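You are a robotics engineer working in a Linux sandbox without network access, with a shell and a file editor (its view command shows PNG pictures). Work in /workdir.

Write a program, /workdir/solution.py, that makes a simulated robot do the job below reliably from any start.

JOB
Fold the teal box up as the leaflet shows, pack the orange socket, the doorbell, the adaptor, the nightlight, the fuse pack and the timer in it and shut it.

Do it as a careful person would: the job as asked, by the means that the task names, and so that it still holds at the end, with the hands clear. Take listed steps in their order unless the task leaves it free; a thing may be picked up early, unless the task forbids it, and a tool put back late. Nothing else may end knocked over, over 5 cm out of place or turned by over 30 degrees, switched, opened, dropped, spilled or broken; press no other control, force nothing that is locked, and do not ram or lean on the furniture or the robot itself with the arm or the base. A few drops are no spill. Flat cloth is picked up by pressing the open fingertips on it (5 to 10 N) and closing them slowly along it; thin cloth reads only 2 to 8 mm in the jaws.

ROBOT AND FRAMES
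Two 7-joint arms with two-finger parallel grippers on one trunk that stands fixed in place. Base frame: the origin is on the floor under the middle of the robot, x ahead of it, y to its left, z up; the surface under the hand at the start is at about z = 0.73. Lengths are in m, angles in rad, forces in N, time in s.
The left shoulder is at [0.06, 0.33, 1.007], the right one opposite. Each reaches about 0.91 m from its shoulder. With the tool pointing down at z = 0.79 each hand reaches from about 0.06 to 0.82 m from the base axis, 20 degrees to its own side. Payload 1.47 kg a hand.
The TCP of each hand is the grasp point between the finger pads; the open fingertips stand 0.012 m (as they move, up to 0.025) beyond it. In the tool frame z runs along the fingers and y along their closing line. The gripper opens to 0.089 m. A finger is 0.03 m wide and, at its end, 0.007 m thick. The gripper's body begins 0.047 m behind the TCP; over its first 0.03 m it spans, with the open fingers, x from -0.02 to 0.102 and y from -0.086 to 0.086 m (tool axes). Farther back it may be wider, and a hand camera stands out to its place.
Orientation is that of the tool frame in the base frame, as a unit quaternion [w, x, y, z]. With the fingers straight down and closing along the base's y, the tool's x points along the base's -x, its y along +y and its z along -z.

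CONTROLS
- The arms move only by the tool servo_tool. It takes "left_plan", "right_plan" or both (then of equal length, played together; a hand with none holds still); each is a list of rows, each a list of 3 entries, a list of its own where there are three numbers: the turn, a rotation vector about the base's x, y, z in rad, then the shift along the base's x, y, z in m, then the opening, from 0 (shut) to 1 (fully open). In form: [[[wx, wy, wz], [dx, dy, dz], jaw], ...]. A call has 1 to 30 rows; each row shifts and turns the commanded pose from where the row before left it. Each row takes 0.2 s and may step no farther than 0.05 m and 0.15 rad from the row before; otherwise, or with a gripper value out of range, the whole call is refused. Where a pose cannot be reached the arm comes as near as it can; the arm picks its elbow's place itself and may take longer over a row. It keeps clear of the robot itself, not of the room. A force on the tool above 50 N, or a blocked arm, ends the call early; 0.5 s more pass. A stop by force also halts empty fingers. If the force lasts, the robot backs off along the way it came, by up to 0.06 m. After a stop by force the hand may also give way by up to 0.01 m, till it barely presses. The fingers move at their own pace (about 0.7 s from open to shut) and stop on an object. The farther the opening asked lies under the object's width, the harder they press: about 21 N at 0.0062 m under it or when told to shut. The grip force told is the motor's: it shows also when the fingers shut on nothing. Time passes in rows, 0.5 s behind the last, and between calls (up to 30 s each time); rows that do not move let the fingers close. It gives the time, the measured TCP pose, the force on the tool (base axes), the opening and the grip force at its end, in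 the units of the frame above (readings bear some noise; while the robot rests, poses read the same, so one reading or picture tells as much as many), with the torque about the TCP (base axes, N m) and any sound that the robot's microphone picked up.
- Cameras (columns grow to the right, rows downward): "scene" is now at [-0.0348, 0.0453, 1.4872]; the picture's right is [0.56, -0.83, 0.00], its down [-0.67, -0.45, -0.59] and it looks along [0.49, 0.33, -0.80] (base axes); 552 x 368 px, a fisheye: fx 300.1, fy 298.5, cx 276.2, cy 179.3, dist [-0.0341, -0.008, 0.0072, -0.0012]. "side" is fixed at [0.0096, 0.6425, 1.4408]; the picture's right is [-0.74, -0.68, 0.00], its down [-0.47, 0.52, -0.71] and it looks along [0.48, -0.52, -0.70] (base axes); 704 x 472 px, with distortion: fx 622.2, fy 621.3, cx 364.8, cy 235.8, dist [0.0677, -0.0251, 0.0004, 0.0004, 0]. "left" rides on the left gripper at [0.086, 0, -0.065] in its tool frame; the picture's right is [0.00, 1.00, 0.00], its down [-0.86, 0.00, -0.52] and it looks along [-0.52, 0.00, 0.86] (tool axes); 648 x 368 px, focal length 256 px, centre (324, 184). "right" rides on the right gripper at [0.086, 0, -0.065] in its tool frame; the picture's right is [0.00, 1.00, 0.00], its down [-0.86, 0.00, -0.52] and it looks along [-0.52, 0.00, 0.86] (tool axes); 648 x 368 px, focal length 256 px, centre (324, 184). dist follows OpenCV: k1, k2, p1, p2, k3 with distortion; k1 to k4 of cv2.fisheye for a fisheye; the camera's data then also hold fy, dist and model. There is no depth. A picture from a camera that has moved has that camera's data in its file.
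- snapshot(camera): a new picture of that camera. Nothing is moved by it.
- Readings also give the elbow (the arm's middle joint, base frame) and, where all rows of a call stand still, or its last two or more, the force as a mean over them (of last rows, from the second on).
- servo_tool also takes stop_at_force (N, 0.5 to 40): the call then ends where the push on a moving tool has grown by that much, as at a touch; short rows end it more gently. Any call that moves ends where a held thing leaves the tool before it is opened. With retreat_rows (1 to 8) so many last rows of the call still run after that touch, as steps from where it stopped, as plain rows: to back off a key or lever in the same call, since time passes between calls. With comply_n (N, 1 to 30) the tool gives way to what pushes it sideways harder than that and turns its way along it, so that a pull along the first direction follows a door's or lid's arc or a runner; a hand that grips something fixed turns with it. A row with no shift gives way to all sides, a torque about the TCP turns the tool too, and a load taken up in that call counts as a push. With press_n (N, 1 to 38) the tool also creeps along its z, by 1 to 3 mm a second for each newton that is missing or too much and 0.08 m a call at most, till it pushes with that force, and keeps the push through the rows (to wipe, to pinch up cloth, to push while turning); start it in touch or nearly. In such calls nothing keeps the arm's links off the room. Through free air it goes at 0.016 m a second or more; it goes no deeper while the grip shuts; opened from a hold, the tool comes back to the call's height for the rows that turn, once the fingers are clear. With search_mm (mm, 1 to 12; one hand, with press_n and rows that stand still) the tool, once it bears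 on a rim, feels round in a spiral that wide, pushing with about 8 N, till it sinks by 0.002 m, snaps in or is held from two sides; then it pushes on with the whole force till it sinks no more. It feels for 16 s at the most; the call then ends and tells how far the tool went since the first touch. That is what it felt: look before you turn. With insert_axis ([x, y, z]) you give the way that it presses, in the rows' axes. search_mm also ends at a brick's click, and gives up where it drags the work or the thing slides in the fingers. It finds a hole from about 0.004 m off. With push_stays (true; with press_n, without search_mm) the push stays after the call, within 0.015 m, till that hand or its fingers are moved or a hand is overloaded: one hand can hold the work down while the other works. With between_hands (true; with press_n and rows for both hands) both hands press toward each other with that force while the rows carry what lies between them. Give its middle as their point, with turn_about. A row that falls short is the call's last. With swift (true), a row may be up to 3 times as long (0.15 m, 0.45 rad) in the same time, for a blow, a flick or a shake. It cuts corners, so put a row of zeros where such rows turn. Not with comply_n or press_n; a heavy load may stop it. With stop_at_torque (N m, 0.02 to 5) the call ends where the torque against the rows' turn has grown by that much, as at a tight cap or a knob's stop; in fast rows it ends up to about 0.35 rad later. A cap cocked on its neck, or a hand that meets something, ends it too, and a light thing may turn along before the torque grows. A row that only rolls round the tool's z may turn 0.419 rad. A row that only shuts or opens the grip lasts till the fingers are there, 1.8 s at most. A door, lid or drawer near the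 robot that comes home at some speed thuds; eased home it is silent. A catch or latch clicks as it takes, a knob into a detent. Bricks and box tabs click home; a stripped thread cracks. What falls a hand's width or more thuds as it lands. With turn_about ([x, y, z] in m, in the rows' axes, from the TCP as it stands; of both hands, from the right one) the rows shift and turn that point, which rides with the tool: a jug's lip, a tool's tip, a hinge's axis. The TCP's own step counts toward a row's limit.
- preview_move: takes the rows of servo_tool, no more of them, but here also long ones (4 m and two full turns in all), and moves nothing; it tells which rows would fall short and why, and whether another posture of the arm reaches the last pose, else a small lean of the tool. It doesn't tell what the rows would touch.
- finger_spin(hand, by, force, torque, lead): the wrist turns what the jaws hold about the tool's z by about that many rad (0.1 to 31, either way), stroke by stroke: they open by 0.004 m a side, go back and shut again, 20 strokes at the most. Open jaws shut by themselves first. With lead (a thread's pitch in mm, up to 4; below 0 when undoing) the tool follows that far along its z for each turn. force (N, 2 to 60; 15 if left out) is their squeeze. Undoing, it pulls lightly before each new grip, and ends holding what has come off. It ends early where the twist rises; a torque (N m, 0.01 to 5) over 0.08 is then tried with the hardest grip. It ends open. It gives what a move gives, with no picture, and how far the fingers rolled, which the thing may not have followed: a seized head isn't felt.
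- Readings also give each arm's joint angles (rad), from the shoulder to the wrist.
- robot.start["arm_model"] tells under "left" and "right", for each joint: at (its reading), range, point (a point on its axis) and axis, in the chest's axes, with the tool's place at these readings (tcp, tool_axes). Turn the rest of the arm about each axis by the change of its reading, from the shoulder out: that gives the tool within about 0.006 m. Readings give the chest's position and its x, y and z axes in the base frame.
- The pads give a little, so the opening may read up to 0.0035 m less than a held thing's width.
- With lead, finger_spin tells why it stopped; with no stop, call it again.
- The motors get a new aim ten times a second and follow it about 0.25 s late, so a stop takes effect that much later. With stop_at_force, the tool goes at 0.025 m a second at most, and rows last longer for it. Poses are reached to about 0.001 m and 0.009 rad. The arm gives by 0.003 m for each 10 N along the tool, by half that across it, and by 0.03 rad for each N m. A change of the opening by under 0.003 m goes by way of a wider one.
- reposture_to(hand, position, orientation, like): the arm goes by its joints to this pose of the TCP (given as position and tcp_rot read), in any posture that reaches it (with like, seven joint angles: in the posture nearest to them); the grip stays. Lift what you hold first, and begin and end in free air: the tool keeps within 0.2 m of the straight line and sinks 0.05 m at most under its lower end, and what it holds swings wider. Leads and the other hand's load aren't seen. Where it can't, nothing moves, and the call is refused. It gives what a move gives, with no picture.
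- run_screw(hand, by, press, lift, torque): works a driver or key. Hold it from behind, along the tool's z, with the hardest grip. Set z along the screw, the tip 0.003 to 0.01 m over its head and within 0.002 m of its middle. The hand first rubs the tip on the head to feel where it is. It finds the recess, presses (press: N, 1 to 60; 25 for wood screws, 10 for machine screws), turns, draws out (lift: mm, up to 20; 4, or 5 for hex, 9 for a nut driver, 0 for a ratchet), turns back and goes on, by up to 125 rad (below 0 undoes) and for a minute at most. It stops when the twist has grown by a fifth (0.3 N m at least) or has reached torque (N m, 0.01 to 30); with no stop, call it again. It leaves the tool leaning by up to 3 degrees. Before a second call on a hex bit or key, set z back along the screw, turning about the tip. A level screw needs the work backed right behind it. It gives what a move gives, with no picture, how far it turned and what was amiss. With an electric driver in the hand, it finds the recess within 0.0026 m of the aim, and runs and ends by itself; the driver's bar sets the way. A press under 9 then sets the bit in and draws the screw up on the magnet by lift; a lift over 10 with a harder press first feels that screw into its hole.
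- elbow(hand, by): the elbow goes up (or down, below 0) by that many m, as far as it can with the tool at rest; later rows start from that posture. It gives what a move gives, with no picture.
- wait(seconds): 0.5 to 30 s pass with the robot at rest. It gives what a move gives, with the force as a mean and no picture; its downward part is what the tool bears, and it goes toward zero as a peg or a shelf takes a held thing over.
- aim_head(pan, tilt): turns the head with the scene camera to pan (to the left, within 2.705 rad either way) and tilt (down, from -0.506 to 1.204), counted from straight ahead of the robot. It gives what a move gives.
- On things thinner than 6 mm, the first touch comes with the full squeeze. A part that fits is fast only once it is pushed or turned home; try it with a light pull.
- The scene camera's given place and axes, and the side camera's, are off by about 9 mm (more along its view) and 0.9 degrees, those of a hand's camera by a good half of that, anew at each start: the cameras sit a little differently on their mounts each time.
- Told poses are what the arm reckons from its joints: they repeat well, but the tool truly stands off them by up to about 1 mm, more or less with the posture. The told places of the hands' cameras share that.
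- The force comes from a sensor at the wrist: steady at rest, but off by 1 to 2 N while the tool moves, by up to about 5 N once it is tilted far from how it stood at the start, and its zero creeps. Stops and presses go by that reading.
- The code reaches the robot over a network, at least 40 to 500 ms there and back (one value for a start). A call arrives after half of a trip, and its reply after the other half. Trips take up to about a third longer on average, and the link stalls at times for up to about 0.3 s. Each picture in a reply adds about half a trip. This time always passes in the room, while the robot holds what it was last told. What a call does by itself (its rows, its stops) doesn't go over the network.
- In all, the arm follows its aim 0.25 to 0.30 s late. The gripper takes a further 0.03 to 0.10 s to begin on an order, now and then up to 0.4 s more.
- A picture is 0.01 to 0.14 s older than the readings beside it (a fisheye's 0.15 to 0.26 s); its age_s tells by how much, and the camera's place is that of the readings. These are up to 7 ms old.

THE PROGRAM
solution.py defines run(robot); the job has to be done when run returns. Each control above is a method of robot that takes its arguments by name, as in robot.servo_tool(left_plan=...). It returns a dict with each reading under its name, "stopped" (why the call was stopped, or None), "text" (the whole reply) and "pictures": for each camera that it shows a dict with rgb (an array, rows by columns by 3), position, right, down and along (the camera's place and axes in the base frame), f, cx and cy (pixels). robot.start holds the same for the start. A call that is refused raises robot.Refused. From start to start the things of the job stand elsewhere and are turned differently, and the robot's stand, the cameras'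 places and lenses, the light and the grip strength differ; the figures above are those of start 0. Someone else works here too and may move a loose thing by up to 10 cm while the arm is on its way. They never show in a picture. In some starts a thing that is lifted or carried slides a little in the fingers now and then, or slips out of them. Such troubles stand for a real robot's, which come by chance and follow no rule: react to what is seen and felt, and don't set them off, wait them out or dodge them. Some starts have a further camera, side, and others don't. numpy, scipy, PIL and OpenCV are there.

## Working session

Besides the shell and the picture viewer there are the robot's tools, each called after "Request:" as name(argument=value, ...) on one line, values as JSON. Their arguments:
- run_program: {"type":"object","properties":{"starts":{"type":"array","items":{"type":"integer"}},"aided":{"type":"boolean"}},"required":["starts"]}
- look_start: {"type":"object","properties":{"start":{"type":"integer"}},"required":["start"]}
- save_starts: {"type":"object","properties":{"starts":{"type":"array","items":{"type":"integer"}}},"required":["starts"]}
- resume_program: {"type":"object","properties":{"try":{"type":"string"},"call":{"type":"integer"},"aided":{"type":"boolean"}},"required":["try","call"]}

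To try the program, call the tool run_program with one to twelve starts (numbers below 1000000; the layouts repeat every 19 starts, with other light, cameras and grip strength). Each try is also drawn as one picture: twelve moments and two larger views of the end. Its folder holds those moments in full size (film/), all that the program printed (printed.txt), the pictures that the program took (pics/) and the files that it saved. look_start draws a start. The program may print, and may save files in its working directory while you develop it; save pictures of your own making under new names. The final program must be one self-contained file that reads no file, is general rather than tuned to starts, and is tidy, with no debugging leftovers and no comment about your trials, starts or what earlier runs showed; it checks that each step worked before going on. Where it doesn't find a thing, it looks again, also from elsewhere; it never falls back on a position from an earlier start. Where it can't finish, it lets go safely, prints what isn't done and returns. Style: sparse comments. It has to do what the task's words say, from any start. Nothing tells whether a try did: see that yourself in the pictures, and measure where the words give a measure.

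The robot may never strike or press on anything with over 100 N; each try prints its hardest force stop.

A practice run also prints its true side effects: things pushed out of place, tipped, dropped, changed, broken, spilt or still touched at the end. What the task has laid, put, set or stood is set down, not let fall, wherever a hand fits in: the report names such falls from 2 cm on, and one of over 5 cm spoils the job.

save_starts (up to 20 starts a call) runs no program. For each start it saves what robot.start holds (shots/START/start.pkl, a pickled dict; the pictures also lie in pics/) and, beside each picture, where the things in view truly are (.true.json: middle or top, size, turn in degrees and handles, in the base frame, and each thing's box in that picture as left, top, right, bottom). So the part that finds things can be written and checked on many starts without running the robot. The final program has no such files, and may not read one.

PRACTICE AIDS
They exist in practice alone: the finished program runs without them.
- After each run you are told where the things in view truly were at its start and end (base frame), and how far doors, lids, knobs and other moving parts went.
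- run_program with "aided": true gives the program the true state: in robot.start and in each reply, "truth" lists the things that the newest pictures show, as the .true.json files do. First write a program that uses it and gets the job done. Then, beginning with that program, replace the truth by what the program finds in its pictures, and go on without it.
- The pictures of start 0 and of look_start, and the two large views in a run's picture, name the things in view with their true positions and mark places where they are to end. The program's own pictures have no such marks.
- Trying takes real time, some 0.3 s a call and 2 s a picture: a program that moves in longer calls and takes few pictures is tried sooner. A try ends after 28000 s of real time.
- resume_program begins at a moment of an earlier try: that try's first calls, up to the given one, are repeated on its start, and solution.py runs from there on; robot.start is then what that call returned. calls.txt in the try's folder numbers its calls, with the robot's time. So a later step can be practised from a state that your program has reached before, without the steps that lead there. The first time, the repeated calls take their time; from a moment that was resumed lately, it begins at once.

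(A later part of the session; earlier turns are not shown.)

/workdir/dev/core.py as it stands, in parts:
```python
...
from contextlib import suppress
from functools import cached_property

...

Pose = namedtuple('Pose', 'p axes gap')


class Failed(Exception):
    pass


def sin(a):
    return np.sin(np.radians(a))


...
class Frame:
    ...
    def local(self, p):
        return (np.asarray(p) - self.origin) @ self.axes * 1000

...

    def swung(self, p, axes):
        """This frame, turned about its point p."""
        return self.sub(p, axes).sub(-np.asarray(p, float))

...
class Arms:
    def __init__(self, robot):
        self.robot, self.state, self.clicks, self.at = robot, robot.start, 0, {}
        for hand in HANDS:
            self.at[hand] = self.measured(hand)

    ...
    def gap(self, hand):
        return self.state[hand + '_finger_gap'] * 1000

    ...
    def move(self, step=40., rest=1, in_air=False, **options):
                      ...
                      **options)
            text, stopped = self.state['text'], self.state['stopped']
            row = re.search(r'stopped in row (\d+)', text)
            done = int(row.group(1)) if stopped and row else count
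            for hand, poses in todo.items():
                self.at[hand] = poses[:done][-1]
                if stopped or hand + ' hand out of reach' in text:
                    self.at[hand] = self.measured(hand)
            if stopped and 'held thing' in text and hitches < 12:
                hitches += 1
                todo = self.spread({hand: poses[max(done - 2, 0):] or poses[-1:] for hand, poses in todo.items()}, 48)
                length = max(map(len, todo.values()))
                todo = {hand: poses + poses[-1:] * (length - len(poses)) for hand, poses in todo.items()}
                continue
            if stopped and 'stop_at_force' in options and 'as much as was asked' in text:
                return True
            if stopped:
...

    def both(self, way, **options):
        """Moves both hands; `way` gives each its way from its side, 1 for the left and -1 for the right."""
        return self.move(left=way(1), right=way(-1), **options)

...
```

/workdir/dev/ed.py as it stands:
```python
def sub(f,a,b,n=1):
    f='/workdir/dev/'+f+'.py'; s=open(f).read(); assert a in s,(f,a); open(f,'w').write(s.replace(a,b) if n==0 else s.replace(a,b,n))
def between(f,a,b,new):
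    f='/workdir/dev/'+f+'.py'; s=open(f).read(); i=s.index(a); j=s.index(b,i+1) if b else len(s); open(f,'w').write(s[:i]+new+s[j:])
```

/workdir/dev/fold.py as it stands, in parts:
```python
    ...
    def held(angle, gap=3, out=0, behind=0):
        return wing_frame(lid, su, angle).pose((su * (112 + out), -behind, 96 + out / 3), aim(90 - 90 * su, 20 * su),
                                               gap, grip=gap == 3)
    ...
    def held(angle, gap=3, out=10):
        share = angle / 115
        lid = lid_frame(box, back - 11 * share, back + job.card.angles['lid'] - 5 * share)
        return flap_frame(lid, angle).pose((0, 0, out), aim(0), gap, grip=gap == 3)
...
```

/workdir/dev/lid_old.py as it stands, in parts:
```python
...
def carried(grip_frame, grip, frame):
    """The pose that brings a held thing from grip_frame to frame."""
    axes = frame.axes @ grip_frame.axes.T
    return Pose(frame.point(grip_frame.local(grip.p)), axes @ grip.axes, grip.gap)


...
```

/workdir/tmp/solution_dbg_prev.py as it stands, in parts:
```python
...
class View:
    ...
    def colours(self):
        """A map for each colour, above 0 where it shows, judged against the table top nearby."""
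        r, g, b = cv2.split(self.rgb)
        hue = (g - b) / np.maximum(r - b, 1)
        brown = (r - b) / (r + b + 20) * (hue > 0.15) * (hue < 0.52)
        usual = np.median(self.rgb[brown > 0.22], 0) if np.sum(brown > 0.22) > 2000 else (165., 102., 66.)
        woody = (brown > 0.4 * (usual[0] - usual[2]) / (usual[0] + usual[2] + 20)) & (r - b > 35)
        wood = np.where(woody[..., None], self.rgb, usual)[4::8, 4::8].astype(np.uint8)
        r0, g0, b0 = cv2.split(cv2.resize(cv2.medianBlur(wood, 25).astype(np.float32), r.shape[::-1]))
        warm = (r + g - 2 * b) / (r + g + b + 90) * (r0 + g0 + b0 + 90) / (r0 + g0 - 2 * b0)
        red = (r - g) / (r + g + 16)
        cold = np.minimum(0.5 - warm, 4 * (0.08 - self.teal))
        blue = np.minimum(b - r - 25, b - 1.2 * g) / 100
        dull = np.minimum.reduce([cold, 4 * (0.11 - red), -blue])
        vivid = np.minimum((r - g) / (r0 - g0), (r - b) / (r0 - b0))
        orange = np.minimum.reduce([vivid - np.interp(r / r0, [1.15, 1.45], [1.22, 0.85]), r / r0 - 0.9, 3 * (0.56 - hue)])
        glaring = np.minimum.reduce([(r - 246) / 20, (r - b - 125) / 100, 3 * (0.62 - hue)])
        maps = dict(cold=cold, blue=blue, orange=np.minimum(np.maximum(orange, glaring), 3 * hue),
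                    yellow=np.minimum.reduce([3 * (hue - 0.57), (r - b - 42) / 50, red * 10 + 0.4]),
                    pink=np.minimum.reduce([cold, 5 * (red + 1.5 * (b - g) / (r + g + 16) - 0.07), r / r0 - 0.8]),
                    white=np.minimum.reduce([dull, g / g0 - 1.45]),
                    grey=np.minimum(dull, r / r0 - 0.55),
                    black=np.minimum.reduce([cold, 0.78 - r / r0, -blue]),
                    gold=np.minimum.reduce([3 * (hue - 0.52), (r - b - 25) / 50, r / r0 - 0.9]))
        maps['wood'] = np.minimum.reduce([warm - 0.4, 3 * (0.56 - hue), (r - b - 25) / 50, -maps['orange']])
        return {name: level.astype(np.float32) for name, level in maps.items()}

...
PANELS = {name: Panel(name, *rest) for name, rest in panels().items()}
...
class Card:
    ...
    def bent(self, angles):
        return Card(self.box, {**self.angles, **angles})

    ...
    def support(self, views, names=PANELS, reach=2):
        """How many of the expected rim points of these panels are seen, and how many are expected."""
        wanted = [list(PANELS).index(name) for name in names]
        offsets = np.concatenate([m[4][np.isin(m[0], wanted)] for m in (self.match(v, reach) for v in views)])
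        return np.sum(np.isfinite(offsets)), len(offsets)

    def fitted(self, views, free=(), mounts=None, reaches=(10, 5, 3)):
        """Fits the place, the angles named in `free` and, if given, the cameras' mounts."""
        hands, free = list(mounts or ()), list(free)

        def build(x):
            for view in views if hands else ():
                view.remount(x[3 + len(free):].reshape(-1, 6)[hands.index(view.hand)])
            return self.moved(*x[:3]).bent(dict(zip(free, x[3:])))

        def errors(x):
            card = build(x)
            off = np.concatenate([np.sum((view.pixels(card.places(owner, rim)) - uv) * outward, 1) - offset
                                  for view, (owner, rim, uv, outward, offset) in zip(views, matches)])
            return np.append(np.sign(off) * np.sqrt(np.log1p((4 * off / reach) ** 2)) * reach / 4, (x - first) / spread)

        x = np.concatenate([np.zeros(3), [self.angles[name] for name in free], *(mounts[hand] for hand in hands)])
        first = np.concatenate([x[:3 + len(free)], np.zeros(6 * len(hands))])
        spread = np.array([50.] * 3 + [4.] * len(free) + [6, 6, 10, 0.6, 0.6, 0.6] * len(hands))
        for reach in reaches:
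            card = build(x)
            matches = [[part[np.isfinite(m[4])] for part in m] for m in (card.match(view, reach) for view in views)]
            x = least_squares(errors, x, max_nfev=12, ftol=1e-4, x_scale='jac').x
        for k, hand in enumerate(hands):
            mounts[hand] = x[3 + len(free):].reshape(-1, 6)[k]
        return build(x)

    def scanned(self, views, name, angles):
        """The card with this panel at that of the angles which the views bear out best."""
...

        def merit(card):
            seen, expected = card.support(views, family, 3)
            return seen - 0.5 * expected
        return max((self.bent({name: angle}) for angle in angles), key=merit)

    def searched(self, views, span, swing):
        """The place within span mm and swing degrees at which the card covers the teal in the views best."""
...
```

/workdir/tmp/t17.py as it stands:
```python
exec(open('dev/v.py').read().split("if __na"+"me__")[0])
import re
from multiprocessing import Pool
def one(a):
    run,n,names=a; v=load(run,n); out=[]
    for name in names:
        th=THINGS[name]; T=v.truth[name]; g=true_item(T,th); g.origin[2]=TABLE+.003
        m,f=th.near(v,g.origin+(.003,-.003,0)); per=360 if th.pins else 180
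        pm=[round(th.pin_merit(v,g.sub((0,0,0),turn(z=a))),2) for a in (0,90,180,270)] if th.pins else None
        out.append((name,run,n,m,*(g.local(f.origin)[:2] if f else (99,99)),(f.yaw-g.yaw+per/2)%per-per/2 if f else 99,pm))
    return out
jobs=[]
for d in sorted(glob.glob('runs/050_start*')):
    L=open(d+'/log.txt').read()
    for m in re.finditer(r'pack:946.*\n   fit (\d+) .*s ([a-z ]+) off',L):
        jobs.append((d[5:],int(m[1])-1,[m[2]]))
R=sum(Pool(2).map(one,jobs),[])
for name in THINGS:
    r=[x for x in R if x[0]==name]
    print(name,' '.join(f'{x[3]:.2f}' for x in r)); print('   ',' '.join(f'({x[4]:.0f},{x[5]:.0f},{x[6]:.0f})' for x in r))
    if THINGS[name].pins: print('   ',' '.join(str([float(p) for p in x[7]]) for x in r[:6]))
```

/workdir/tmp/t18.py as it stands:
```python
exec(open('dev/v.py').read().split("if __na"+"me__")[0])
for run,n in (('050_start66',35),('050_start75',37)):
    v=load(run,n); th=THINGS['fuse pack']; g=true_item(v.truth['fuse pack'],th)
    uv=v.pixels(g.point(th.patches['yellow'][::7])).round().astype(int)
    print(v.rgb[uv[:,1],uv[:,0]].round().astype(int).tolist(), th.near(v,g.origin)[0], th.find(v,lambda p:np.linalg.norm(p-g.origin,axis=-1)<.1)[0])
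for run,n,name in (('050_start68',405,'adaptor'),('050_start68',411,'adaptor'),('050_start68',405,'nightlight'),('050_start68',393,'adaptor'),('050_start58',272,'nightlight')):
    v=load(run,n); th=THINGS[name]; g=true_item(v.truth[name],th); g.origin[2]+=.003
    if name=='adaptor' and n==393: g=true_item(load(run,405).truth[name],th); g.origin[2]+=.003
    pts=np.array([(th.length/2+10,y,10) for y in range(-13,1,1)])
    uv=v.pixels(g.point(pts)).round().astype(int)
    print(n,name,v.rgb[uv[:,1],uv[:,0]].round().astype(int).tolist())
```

```bash
cd /workdir; cut -c1-200 runs/053_start58/log.txt | sed 's/ J\[[^]]*\]//g; s/ flap\[[^]]*\]//'; dev/mk from=050_start58:12 peek=1 until=13 && echo 'WING=99;DV=3;STATIONS=[106,101,97,100]' >> solution.py && cat tmp/x1.py >> solution.py
```

```text
== 12 lower call 387 t 908
[389 913] lower_lid:1491 |l [ 144.8 -190.5  133.8] e[-0.6  0.5  0.2] F[ 0.8  0.8 -0.2] g50.8 |r [-145.4 -191.5  133.2] e[ 0.1 -0.5 -0.4] F[ 0.1 -0.4 -0.4] g50.8 J[15 35 
[390 917] lower_lid:1492 |l [  91.5 -186.9  137.5] e[0.4 0.  0.6] F[4.  1.4 0.6] g51.2 |r [ -92.2 -186.7  137.1] e[-1.1  0.2  0.2] F[-3.2 -1.6 -0.4] g51.5 J[19 36 -4 84 
[391 920] lower_lid:1495 |l [ 100.3 -108.8  167.1] e[0.6 0.5 0.7] F[3.5 0.6 0.7] g30.7 |r [-100.9 -108.3  166.7] e[-1.2  0.9  0.3] F[-2.7 -1.1  0.1] g29.7 J[ 24  11  -5 
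   tell e80  lid[  0.1 -97.  115. ] base[-0.  6.  1.] in bw=69 l=12 lf=61 llw=86 rlw=85 rs=89 lbe=95 rbe=89
[394 923] lower_lid:1495 |l [101.4 -36.8 158. ] e[ 0.3 -0.4  0.3] F[3.9 0.3 1.1] g30.7 |r [-102.7  -35.4  157.7] e[-1.5  0.9 -0. ] F[-3.2 -1.1  0.3] g31.4 J[ 28  -8  -1 
   tell e110  lid[ -0.9 -44.  115. ] base[-0.  6.  1.] in l=20 lf=61 llw=86 rlw=85 ls=90 rs=89 lbe=95 rbe=90
[397 928] lower_lid:1495 |l [100.9  -9.3 134.4] e[0.1 0.8 0. ] F[3.4 0.7 1. ] g33.3 |r [-101.7   -8.8  134.2] e[-0.9  1.2 -0.2] F[-3.   0.5  0.8] g32.7 J[ 29 -10   1 150
   tell e130  lid[ -1. -22. 103.] base[-0.  7.  1.] in l=40 lf=61 llw=87 rlw=87 ls=90 rs=89 lbe=95 rbe=90
[400 931] lower_lid:1495 |l [ 99.6   1.3 112. ] e[-0.  -0.4  0.1] F[3.2 0.6 1.4] g38.3 |r [-100.2    2.2  111.8] e[-0.6  0.4 -0.1] F[-1.3 -0.9 -0.6] g37.6 J[ 31  -9   3 
   tell e145  lid[ -0. -10.  91.] base[-0.  8.  1.] in l=54 lf=61 llw=88 rlw=86 ls=90 rs=89 lbe=95 rbe=90
== END 402 931.2
runs/050_start58 call 387
```

Request:
resume_program(try="050_start58", call=387, aided=true)

```text
start 58: the program ran to its end; ended at 933 s after 15 calls; force stops 0; side effects: pk box lid is still touched; pk box right dust is still touched; pk box left dust is still touched; picture: runs/054_start58/film.png
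truly, at the start (base frame, m): teal box middle [0.466, -0.062, 0.731], turned -180.0 degrees; orange socket middle [0.256, 0.146, 0.74], turned 95.0 degrees; teal box inside top [0.466, -0.063, 0.733], turned -180.0 degrees; doorbell middle [0.585, 0.171, 0.74], turned -174.0 degrees; adaptor middle [0.315, 0.355, 0.74], turned 157.0 degrees; nightlight middle [0.612, 0.281, 0.74], turned -26.0 degrees; fuse pack middle [0.395, 0.261, 0.74], turned -86.0 degrees; timer middle [0.385, 0.185, 0.74], turned -177.0 degrees; teal box front wall middle [0.466, 0.037, 0.731], turned to -0.0 degrees (shut 90.0, open 0.0); teal box wall top middle [0.466, 0.065, 0.731], turned to -0.0 degrees (shut 90.0, open 0.0); teal box inner wall middle [0.466, 0.092, 0.731], turned to -0.0 degrees (shut 90.0, open 0.0); teal box right front ear middle [0.35, 0.038, 0.731], turned to -0.0 degrees (shut 90.0, open 0.0); teal box left front ear middle [0.582, 0.039, 0.731], turned to -0.0 degrees (shut 90.0, open 0.0); teal box right side middle [0.35, -0.062, 0.731], turned to 0.0 degrees (shut 90.0, open 0.0); teal box left side middle [0.582, -0.061, 0.731], turned to 0.0 degrees (shut 90.0, open 0.0); teal box back wall middle [0.467, -0.16, 0.731], turned to -0.0 degrees (shut 90.0, open 0.0)
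truly, at the end (base frame, m): teal box middle [0.369, -0.002, 0.731], turned -90.0 degrees; orange socket middle [0.419, -0.037, 0.743], turned 89.0 degrees; teal box inside top [0.37, -0.002, 0.733], turned -90.0 degrees; doorbell middle [0.328, -0.007, 0.743], turned -90.0 degrees; adaptor middle [0.365, -0.057, 0.743], turned 180.0 degrees; nightlight middle [0.412, 0.05, 0.743], turned 180.0 degrees; fuse pack middle [0.368, -0.005, 0.743], turned 90.0 degrees; timer middle [0.36, 0.047, 0.743], turned 0.0 degrees; teal box right lid wing middle [0.375, -0.087, 0.812], turned to 95.8 degrees (shut 90.0, open 0.0); teal box left lid wing middle [0.375, 0.084, 0.811], turned to 93.0 degrees (shut 90.0, open 0.0); teal box right side middle [0.369, -0.094, 0.756], turned to 88.8 degrees (shut 90.0, open 0.0); teal box left side middle [0.368, 0.089, 0.756], turned to 89.9 degrees (shut 90.0, open 0.0); teal box lid middle [0.389, -0.002, 0.824], turned to 50.7 degrees (shut 90.0, open 0.0); teal box left back ear middle [0.437, 0.062, 0.756], turned to 94.9 degrees (shut 90.0, open 0.0); teal box right back ear middle [0.439, -0.067, 0.757], turned to 90.2 degrees (shut 90.0, open 0.0); teal box lid flap middle [0.317, -0.002, 0.86], turned to 60.6 degrees (shut 90.0, open 0.0)
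truly, parts that move: teal box front wall turns from 90 (shut) to 0 (open) degrees: -0 at the start, -0 to 89.5 on the way, 89.5 at the end; teal box wall top turns from 90 (shut) to 0 (open) degrees: -0 at the start, -0 to 81.3 on the way, 81.3 at the end; teal box inner wall turns from 90 (shut) to 0 (open) degrees: -0 at the start, -0 to 97.8 on the way, 97.8 at the end; teal box right front ear turns from 90 (shut) to 0 (open) degrees: -0 at the start, -0 to -0 on the way, -0 at the end; teal box left front ear turns from 90 (shut) to 0 (open) degrees: -0 at the start, -0 to -0 on the way, -0 at the end; teal box right side turns from 90 (shut) to 0 (open) degrees: 0 at the start, 0 to 88.8 on the way, 88.8 at the end; teal box left side turns from 90 (shut) to 0 (open) degrees: 0 at the start, 0 to 89.9 on the way, 89.9 at the end; teal box back wall turns from 90 (shut) to 0 (open) degrees: -0 at the start, -0 to 66 on the way, 66 at the end
```

```bash
cd /workdir; cut -c1-200 runs/054_start58/log.txt | sed 's/ J\[[^]]*\]//g; s/ flap\[[^]]*\]//'
```

```text
== 12 lower call 387 t 908
[389 913] lower_lid:1491 |l [ 145.2 -194.7  138.9] e[-0.2  0.1  0.7] F[ 0.6  0.7 -0.1] g50.8 |r [-145.4 -195.   138.2] e[ 0.1 -0.2 -0. ] F[ 0.  -0.4 -0.3] g50.8 J[15 35 
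[390 917] lower_lid:1492 |l [  89.  -191.1  141.5] e[ 0.8 -0.3  0. ] F[ 4.3 -0.2 -0.3] g51.2 |r [ -88.4 -190.8  141.3] e[-0.2 -0.  -0.2] F[-2.9  0.3  0.1] g51.2 J[19 37 
[391 920] lower_lid:1495 |l [  96.9 -109.5  168.1] e[0.1 0.  0.8] F[4.5 0.8 2.1] g30.0 |r [ -98.1 -110.7  167.4] e[-1.4 -1.2  0.1] F[-2.9 -1.4  0.5] g30.4 J[ 24  11  -5 
   tell e80  lid[  -0.8 -100.   114. ] base[-2.  6.  1.] in bw=66 l=14 lf=61 llw=92 rlw=95 rs=89 lbe=95 rbe=89
[394 923] lower_lid:1495 |l [ 98.1 -36.6 155.5] e[-0.1  0.9  0.5] F[3.4 0.4 1.4] g29.7 |r [-99.8 -37.1 154.7] e[-1.5  0.4 -0.3] F[-3.7 -0.3  1.2] g30.4 J[ 28  -6  -1 142
   tell e110  lid[ -1.9 -46.  116. ] base[-2.  6.  1.] in l=19 lf=61 llw=92 rlw=97 ls=90 rs=89 lbe=95 rbe=90
[397 928] lower_lid:1495 |l [ 97.9  -8.6 134.2] e[ 0.   1.5 -0.2] F[3.2 1.5 1.3] g32.7 |r [-99.   -9.3 134.5] e[-1.1  0.8  0.1] F[-3.  -0.1  0.4] g33.7 J[ 30 -10   1 150
   tell e130  lid[ -1. -23. 107.] base[-1. 11.  1.] in l=35 lf=61 llw=93 rlw=96 ls=90 rs=89 lbe=95 rbe=90
[400 932] lower_lid:1495 |l [ 96.4   2.2 111.6] e[-0.3  0.5 -0.4] F[3.8 0.8 1. ] g37.6 |r [-97.2   2.2 111.1] e[-0.6  0.5 -0.9] F[-2.9 -0.4  0.4] g38.9 J[ 32  -9   3 154
   tell e145  lid[ -1. -10.  94.] base[-1. 10.  1.] in l=51 lf=61 llw=93 rlw=96 ls=90 rs=89 lbe=95 rbe=90
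== END 402 931.8
```

```bash
cd /workdir && mkdir -p tmp/bak050 && cp dev/*.py tmp/bak050/ && python3 - <<'E'
import sys; sys.path.insert(0,'dev')
from ed import *
# ---- core
sub('core',"from functools import cached_property","from functools import cached_property, partial")
sub('core',"""Pose = namedtuple('Pose', 'p axes gap')


class Failed(Exception):
    pass
""","""Pose = namedtuple('Pose', 'p axes gap')


class Failed(Exception):
    pass


class Slipped(Failed):
    pass
""")
sub('core',"""    def swung(self, p, axes):""","""    def carried(self, old, new):
        \"\"\"This frame after it has ridden with another from `old` to `new`.\"\"\"
        return new.sub(old.local(self.origin), old.axes.T @ self.axes)

    def swung(self, p, axes):""")
sub('core',"""        self.robot, self.state, self.clicks, self.at = robot, robot.start, 0, {}
""","""        self.robot, self.state, self.clicks = robot, robot.start, 0
        self.at, self.held = {}, {}
""")
sub('core',"""            if stopped and 'held thing' in text and hitches < 12:""","""            self.mind_holds()
            if stopped and 'held thing' in text and hitches < 12:""")
sub('core',"""    def both(self, way, **options):""","""    def grasps(self, hand, least, most):
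        \"\"\"Whether the shut jaws hold something of such a width. If so, notes that and where it was taken.\"\"\"
        if least < self.gap(hand) < most:
            self.held[hand] = self.at[hand]._replace(gap=self.gap(hand))
        return hand in self.held

    def mind_holds(self):
        for hand, taken in list(self.held.items()):
            if self.at[hand].gap or self.gap(hand) < taken.gap / 2:
                del self.held[hand]
                if not self.at[hand].gap:
                    raise Slipped(f'the {hand} hand has lost its hold')

    def both(self, way, **options):""")
# ---- see
sub('see',"""        maps = dict(cold=cold,""","""        yellow = np.minimum.reduce([3 * (hue - 0.57), (r - b - 42) / 50, red * 10 + 0.4])
        pale = np.minimum.reduce([(r - 232) / 40, 2 * (0.09 - red), np.maximum(r - b - 42, 0) / 50])
        maps = dict(cold=cold,""")
sub('see',"""yellow=np.minimum.reduce([3 * (hue - 0.57), (r - b - 42) / 50, red * 10 + 0.4]),""","""yellow=np.maximum(yellow, pale),""")
sub('see',"""gold=np.minimum.reduce([3 * (hue - 0.52), (r - b - 25) / 50, r / r0 - 0.9]))""","""gold=np.minimum.reduce([3 * (hue - 0.52), 3 * ((r - b) / (r + b + 20) - 0.11),
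                                            np.maximum(r / r0 - 0.9, hue - 0.72)]))""")
sub('see',"""    def fitted(self, views, free=(), mounts=None""","""    def merit(self, views, names=PANELS, reach=2):
        seen, expected = self.support(views, names, reach)
        return seen - 0.5 * expected

    def fitted(self, views, free=(), mounts=None""")
sub('see',"""
        def merit(card):
            seen, expected = card.support(views, family, 3)
            return seen - 0.5 * expected
        return max((self.bent({name: angle}) for angle in angles), key=merit)
""","""        return max((self.bent({name: angle}) for angle in angles), key=lambda card: card.merit(views, family, 3))

    def refined(self, views, scans, loose):
        card = self.fitted(views, reaches=(5,))
        for name, angles in scans.items():
            card = card.scanned(views, name, angles)
        free = [name for name in PANELS if name in scans or name in loose and card.angles[name]]
        return card.fitted(views, free, reaches=(6, 3, 2))
""")
E
python3 tmp/t17.py | cut -c1-260; python3 tmp/t18.py | head -2 | sed 's/.*\]\]//'
```

```text
nightlight 0.99 0.98 0.93 0.98 0.99 0.99 0.96 0.97 0.96 0.98 0.98 0.95
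    (1,-0,-0) (1,-0,-1) (0,0,-1) (2,0,-0) (-0,0,-0) (-1,-0,0) (0,2,-1) (0,-0,-1) (2,2,0) (-0,1,0) (-0,1,0) (1,0,-0)
    [1.0, 0.0, 0.0, 0.07999999821186066] [0.75, 0.0, 0.0, -0.1599999964237213] [0.6800000071525574, 0.0, 0.0, 0.009999999776482582] [0.49000000953674316, 0.0, 0.0, 0.03999999910593033] [1.0, 0.0, 0.0, -0.03999999910593033] [1.0, 0.0, 0.0, 0.05999999865889549]
orange socket 0.90 0.89 0.93 0.95 0.89 0.90 0.95 0.95 0.94 0.82 0.76 0.89
    (-0,1,-1) (1,-0,-1) (1,1,-0) (2,1,-2) (1,1,-1) (1,1,-1) (-1,-1,-1) (1,-1,-1) (-2,-2,-0) (4,1,-1) (-3,-2,-0) (0,-0,-0)
doorbell 0.87 0.94 0.94 0.74 1.00 1.00 0.96 0.94 1.00 1.00 0.97 1.00
    (0,2,0) (-1,2,-0) (1,2,1) (-1,2,-0) (1,2,-0) (1,1,-0) (-0,1,-0) (-0,2,-0) (-1,-2,0) (1,-0,0) (2,0,0) (-1,1,-0)
fuse pack 1.00 0.94 0.93 1.00 1.00 1.00 1.00 0.93 1.00 1.00 1.00 1.00
    (-1,-0,-1) (-1,1,0) (-0,0,-0) (0,1,-0) (1,-1,-0) (0,-1,-0) (-0,1,0) (2,0,-0) (-2,0,0) (1,1,-0) (-1,-2,0) (1,0,-0)
adaptor 0.89 0.98 0.93 0.84 0.96 0.77 0.97 0.93 0.73 0.98 0.97
    (-1,0,3) (0,-2,-0) (-0,-0,-2) (1,2,1) (-0,-1,-1) (-1,3,0) (2,-2,0) (0,1,-0) (-1,3,0) (-0,1,0) (1,-1,0)
    [0.9900000095367432, 0.0, 0.009999999776482582, 0.0] [1.0, 0.0, 0.0, 0.0] [1.0, 0.0, 0.0, 0.0] [0.8399999737739563, 0.0, 0.0, 0.009999999776482582] [1.0, 0.0, 0.0, 0.0] [0.9200000166893005, 0.0, 0.029999999329447746, 0.0]
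timer 0.86 0.94 0.97 0.93 0.99 0.89 0.93 0.89 0.89 0.96 0.87
    (1,1,0) (-1,1,0) (1,0,-0) (-0,0,-0) (1,1,0) (2,1,-0) (0,0,-1) (-1,-1,-1) (1,-0,1) (0,-0,0) (-0,1,-1)
    [1.0, 0.0, 0.0, 0.0] [0.9399999976158142, 0.0, 0.0, 0.0] [0.949999988079071, 0.0, 0.0, 0.0] [0.9700000286102295, 0.0, 0.0, 0.0] [0.9100000262260437, 0.0, 0.0, 0.0] [0.9700000286102295, 0.0, 0.0, 0.0]
 0.83855699300766 0.8390952825546265
 0.5736190581321716 0.573396703004837
```

```bash
cd /workdir && python3 - <<'E'
import sys; sys.path.insert(0,'dev')
from ed import *
sub('see',"2 * (0.09 - red), np.maximum(r - b - 42, 0) / 50])","5 * (0.095 - red), np.maximum(r - b - 42, -2) / 50])")
E
python3 tmp/t18.py | head -2 | sed 's/.*\]\]//'; sed -n 30,50p tmp/t8.py; time python3 tmp/t8.py 050_start66 050_start75 050_start57 050_start59 050_start72 | cut -c1-250
```

```text
 0.8140071511268616 0.8142877697944642
 0.6600977385044098 0.6604511344432831
    r=[x for x in R if x[0]==name]; m=np.array([x[4] for x in r])
    print(name,len(r),'pct',(100*np.percentile(m,[0,5,10,25,50])).round(),'false',round(max(x[5] for x in r),2),'low',[(str(x[2])[-7:],x[3],round(float(x[4]),2)) for x in r if x[4]<.8][:8],'badyaw',[(str(x[2])[-7:],x[3],round(float(x[4]),2),round(x[9])) for x in r if abs(x[9])>8 and x[4]>.7])
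nightlight 54 pct [89. 92. 93. 95. 97.] false 0.34 low [] badyaw []
orange socket 46 pct [22. 85. 87. 94. 96.] false 0.29 low [('start59', 78, 0.22)] badyaw []
doorbell 82 pct [56. 89. 94. 97. 99.] false 0.69 low [('start66', 23, 0.74), ('start72', 27, 0.56)] badyaw []
fuse pack 87 pct [ 66.  85.  95.  97. 100.] false 0.48 low [('start75', 37, 0.66), ('start75', 44, 0.73), ('start59', 52, 0.72), ('start72', 31, 0.72)] badyaw []
adaptor 46 pct [80. 93. 95. 97. 98.] false 0.61 low [('start72', 25, 0.8)] badyaw []
timer 76 pct [80. 89. 91. 95. 98.] false 0.41 low [('14', 'right', 0.8)] badyaw []
real	0m37.535s
user	1m4.345s
sys	0m2.128s
```

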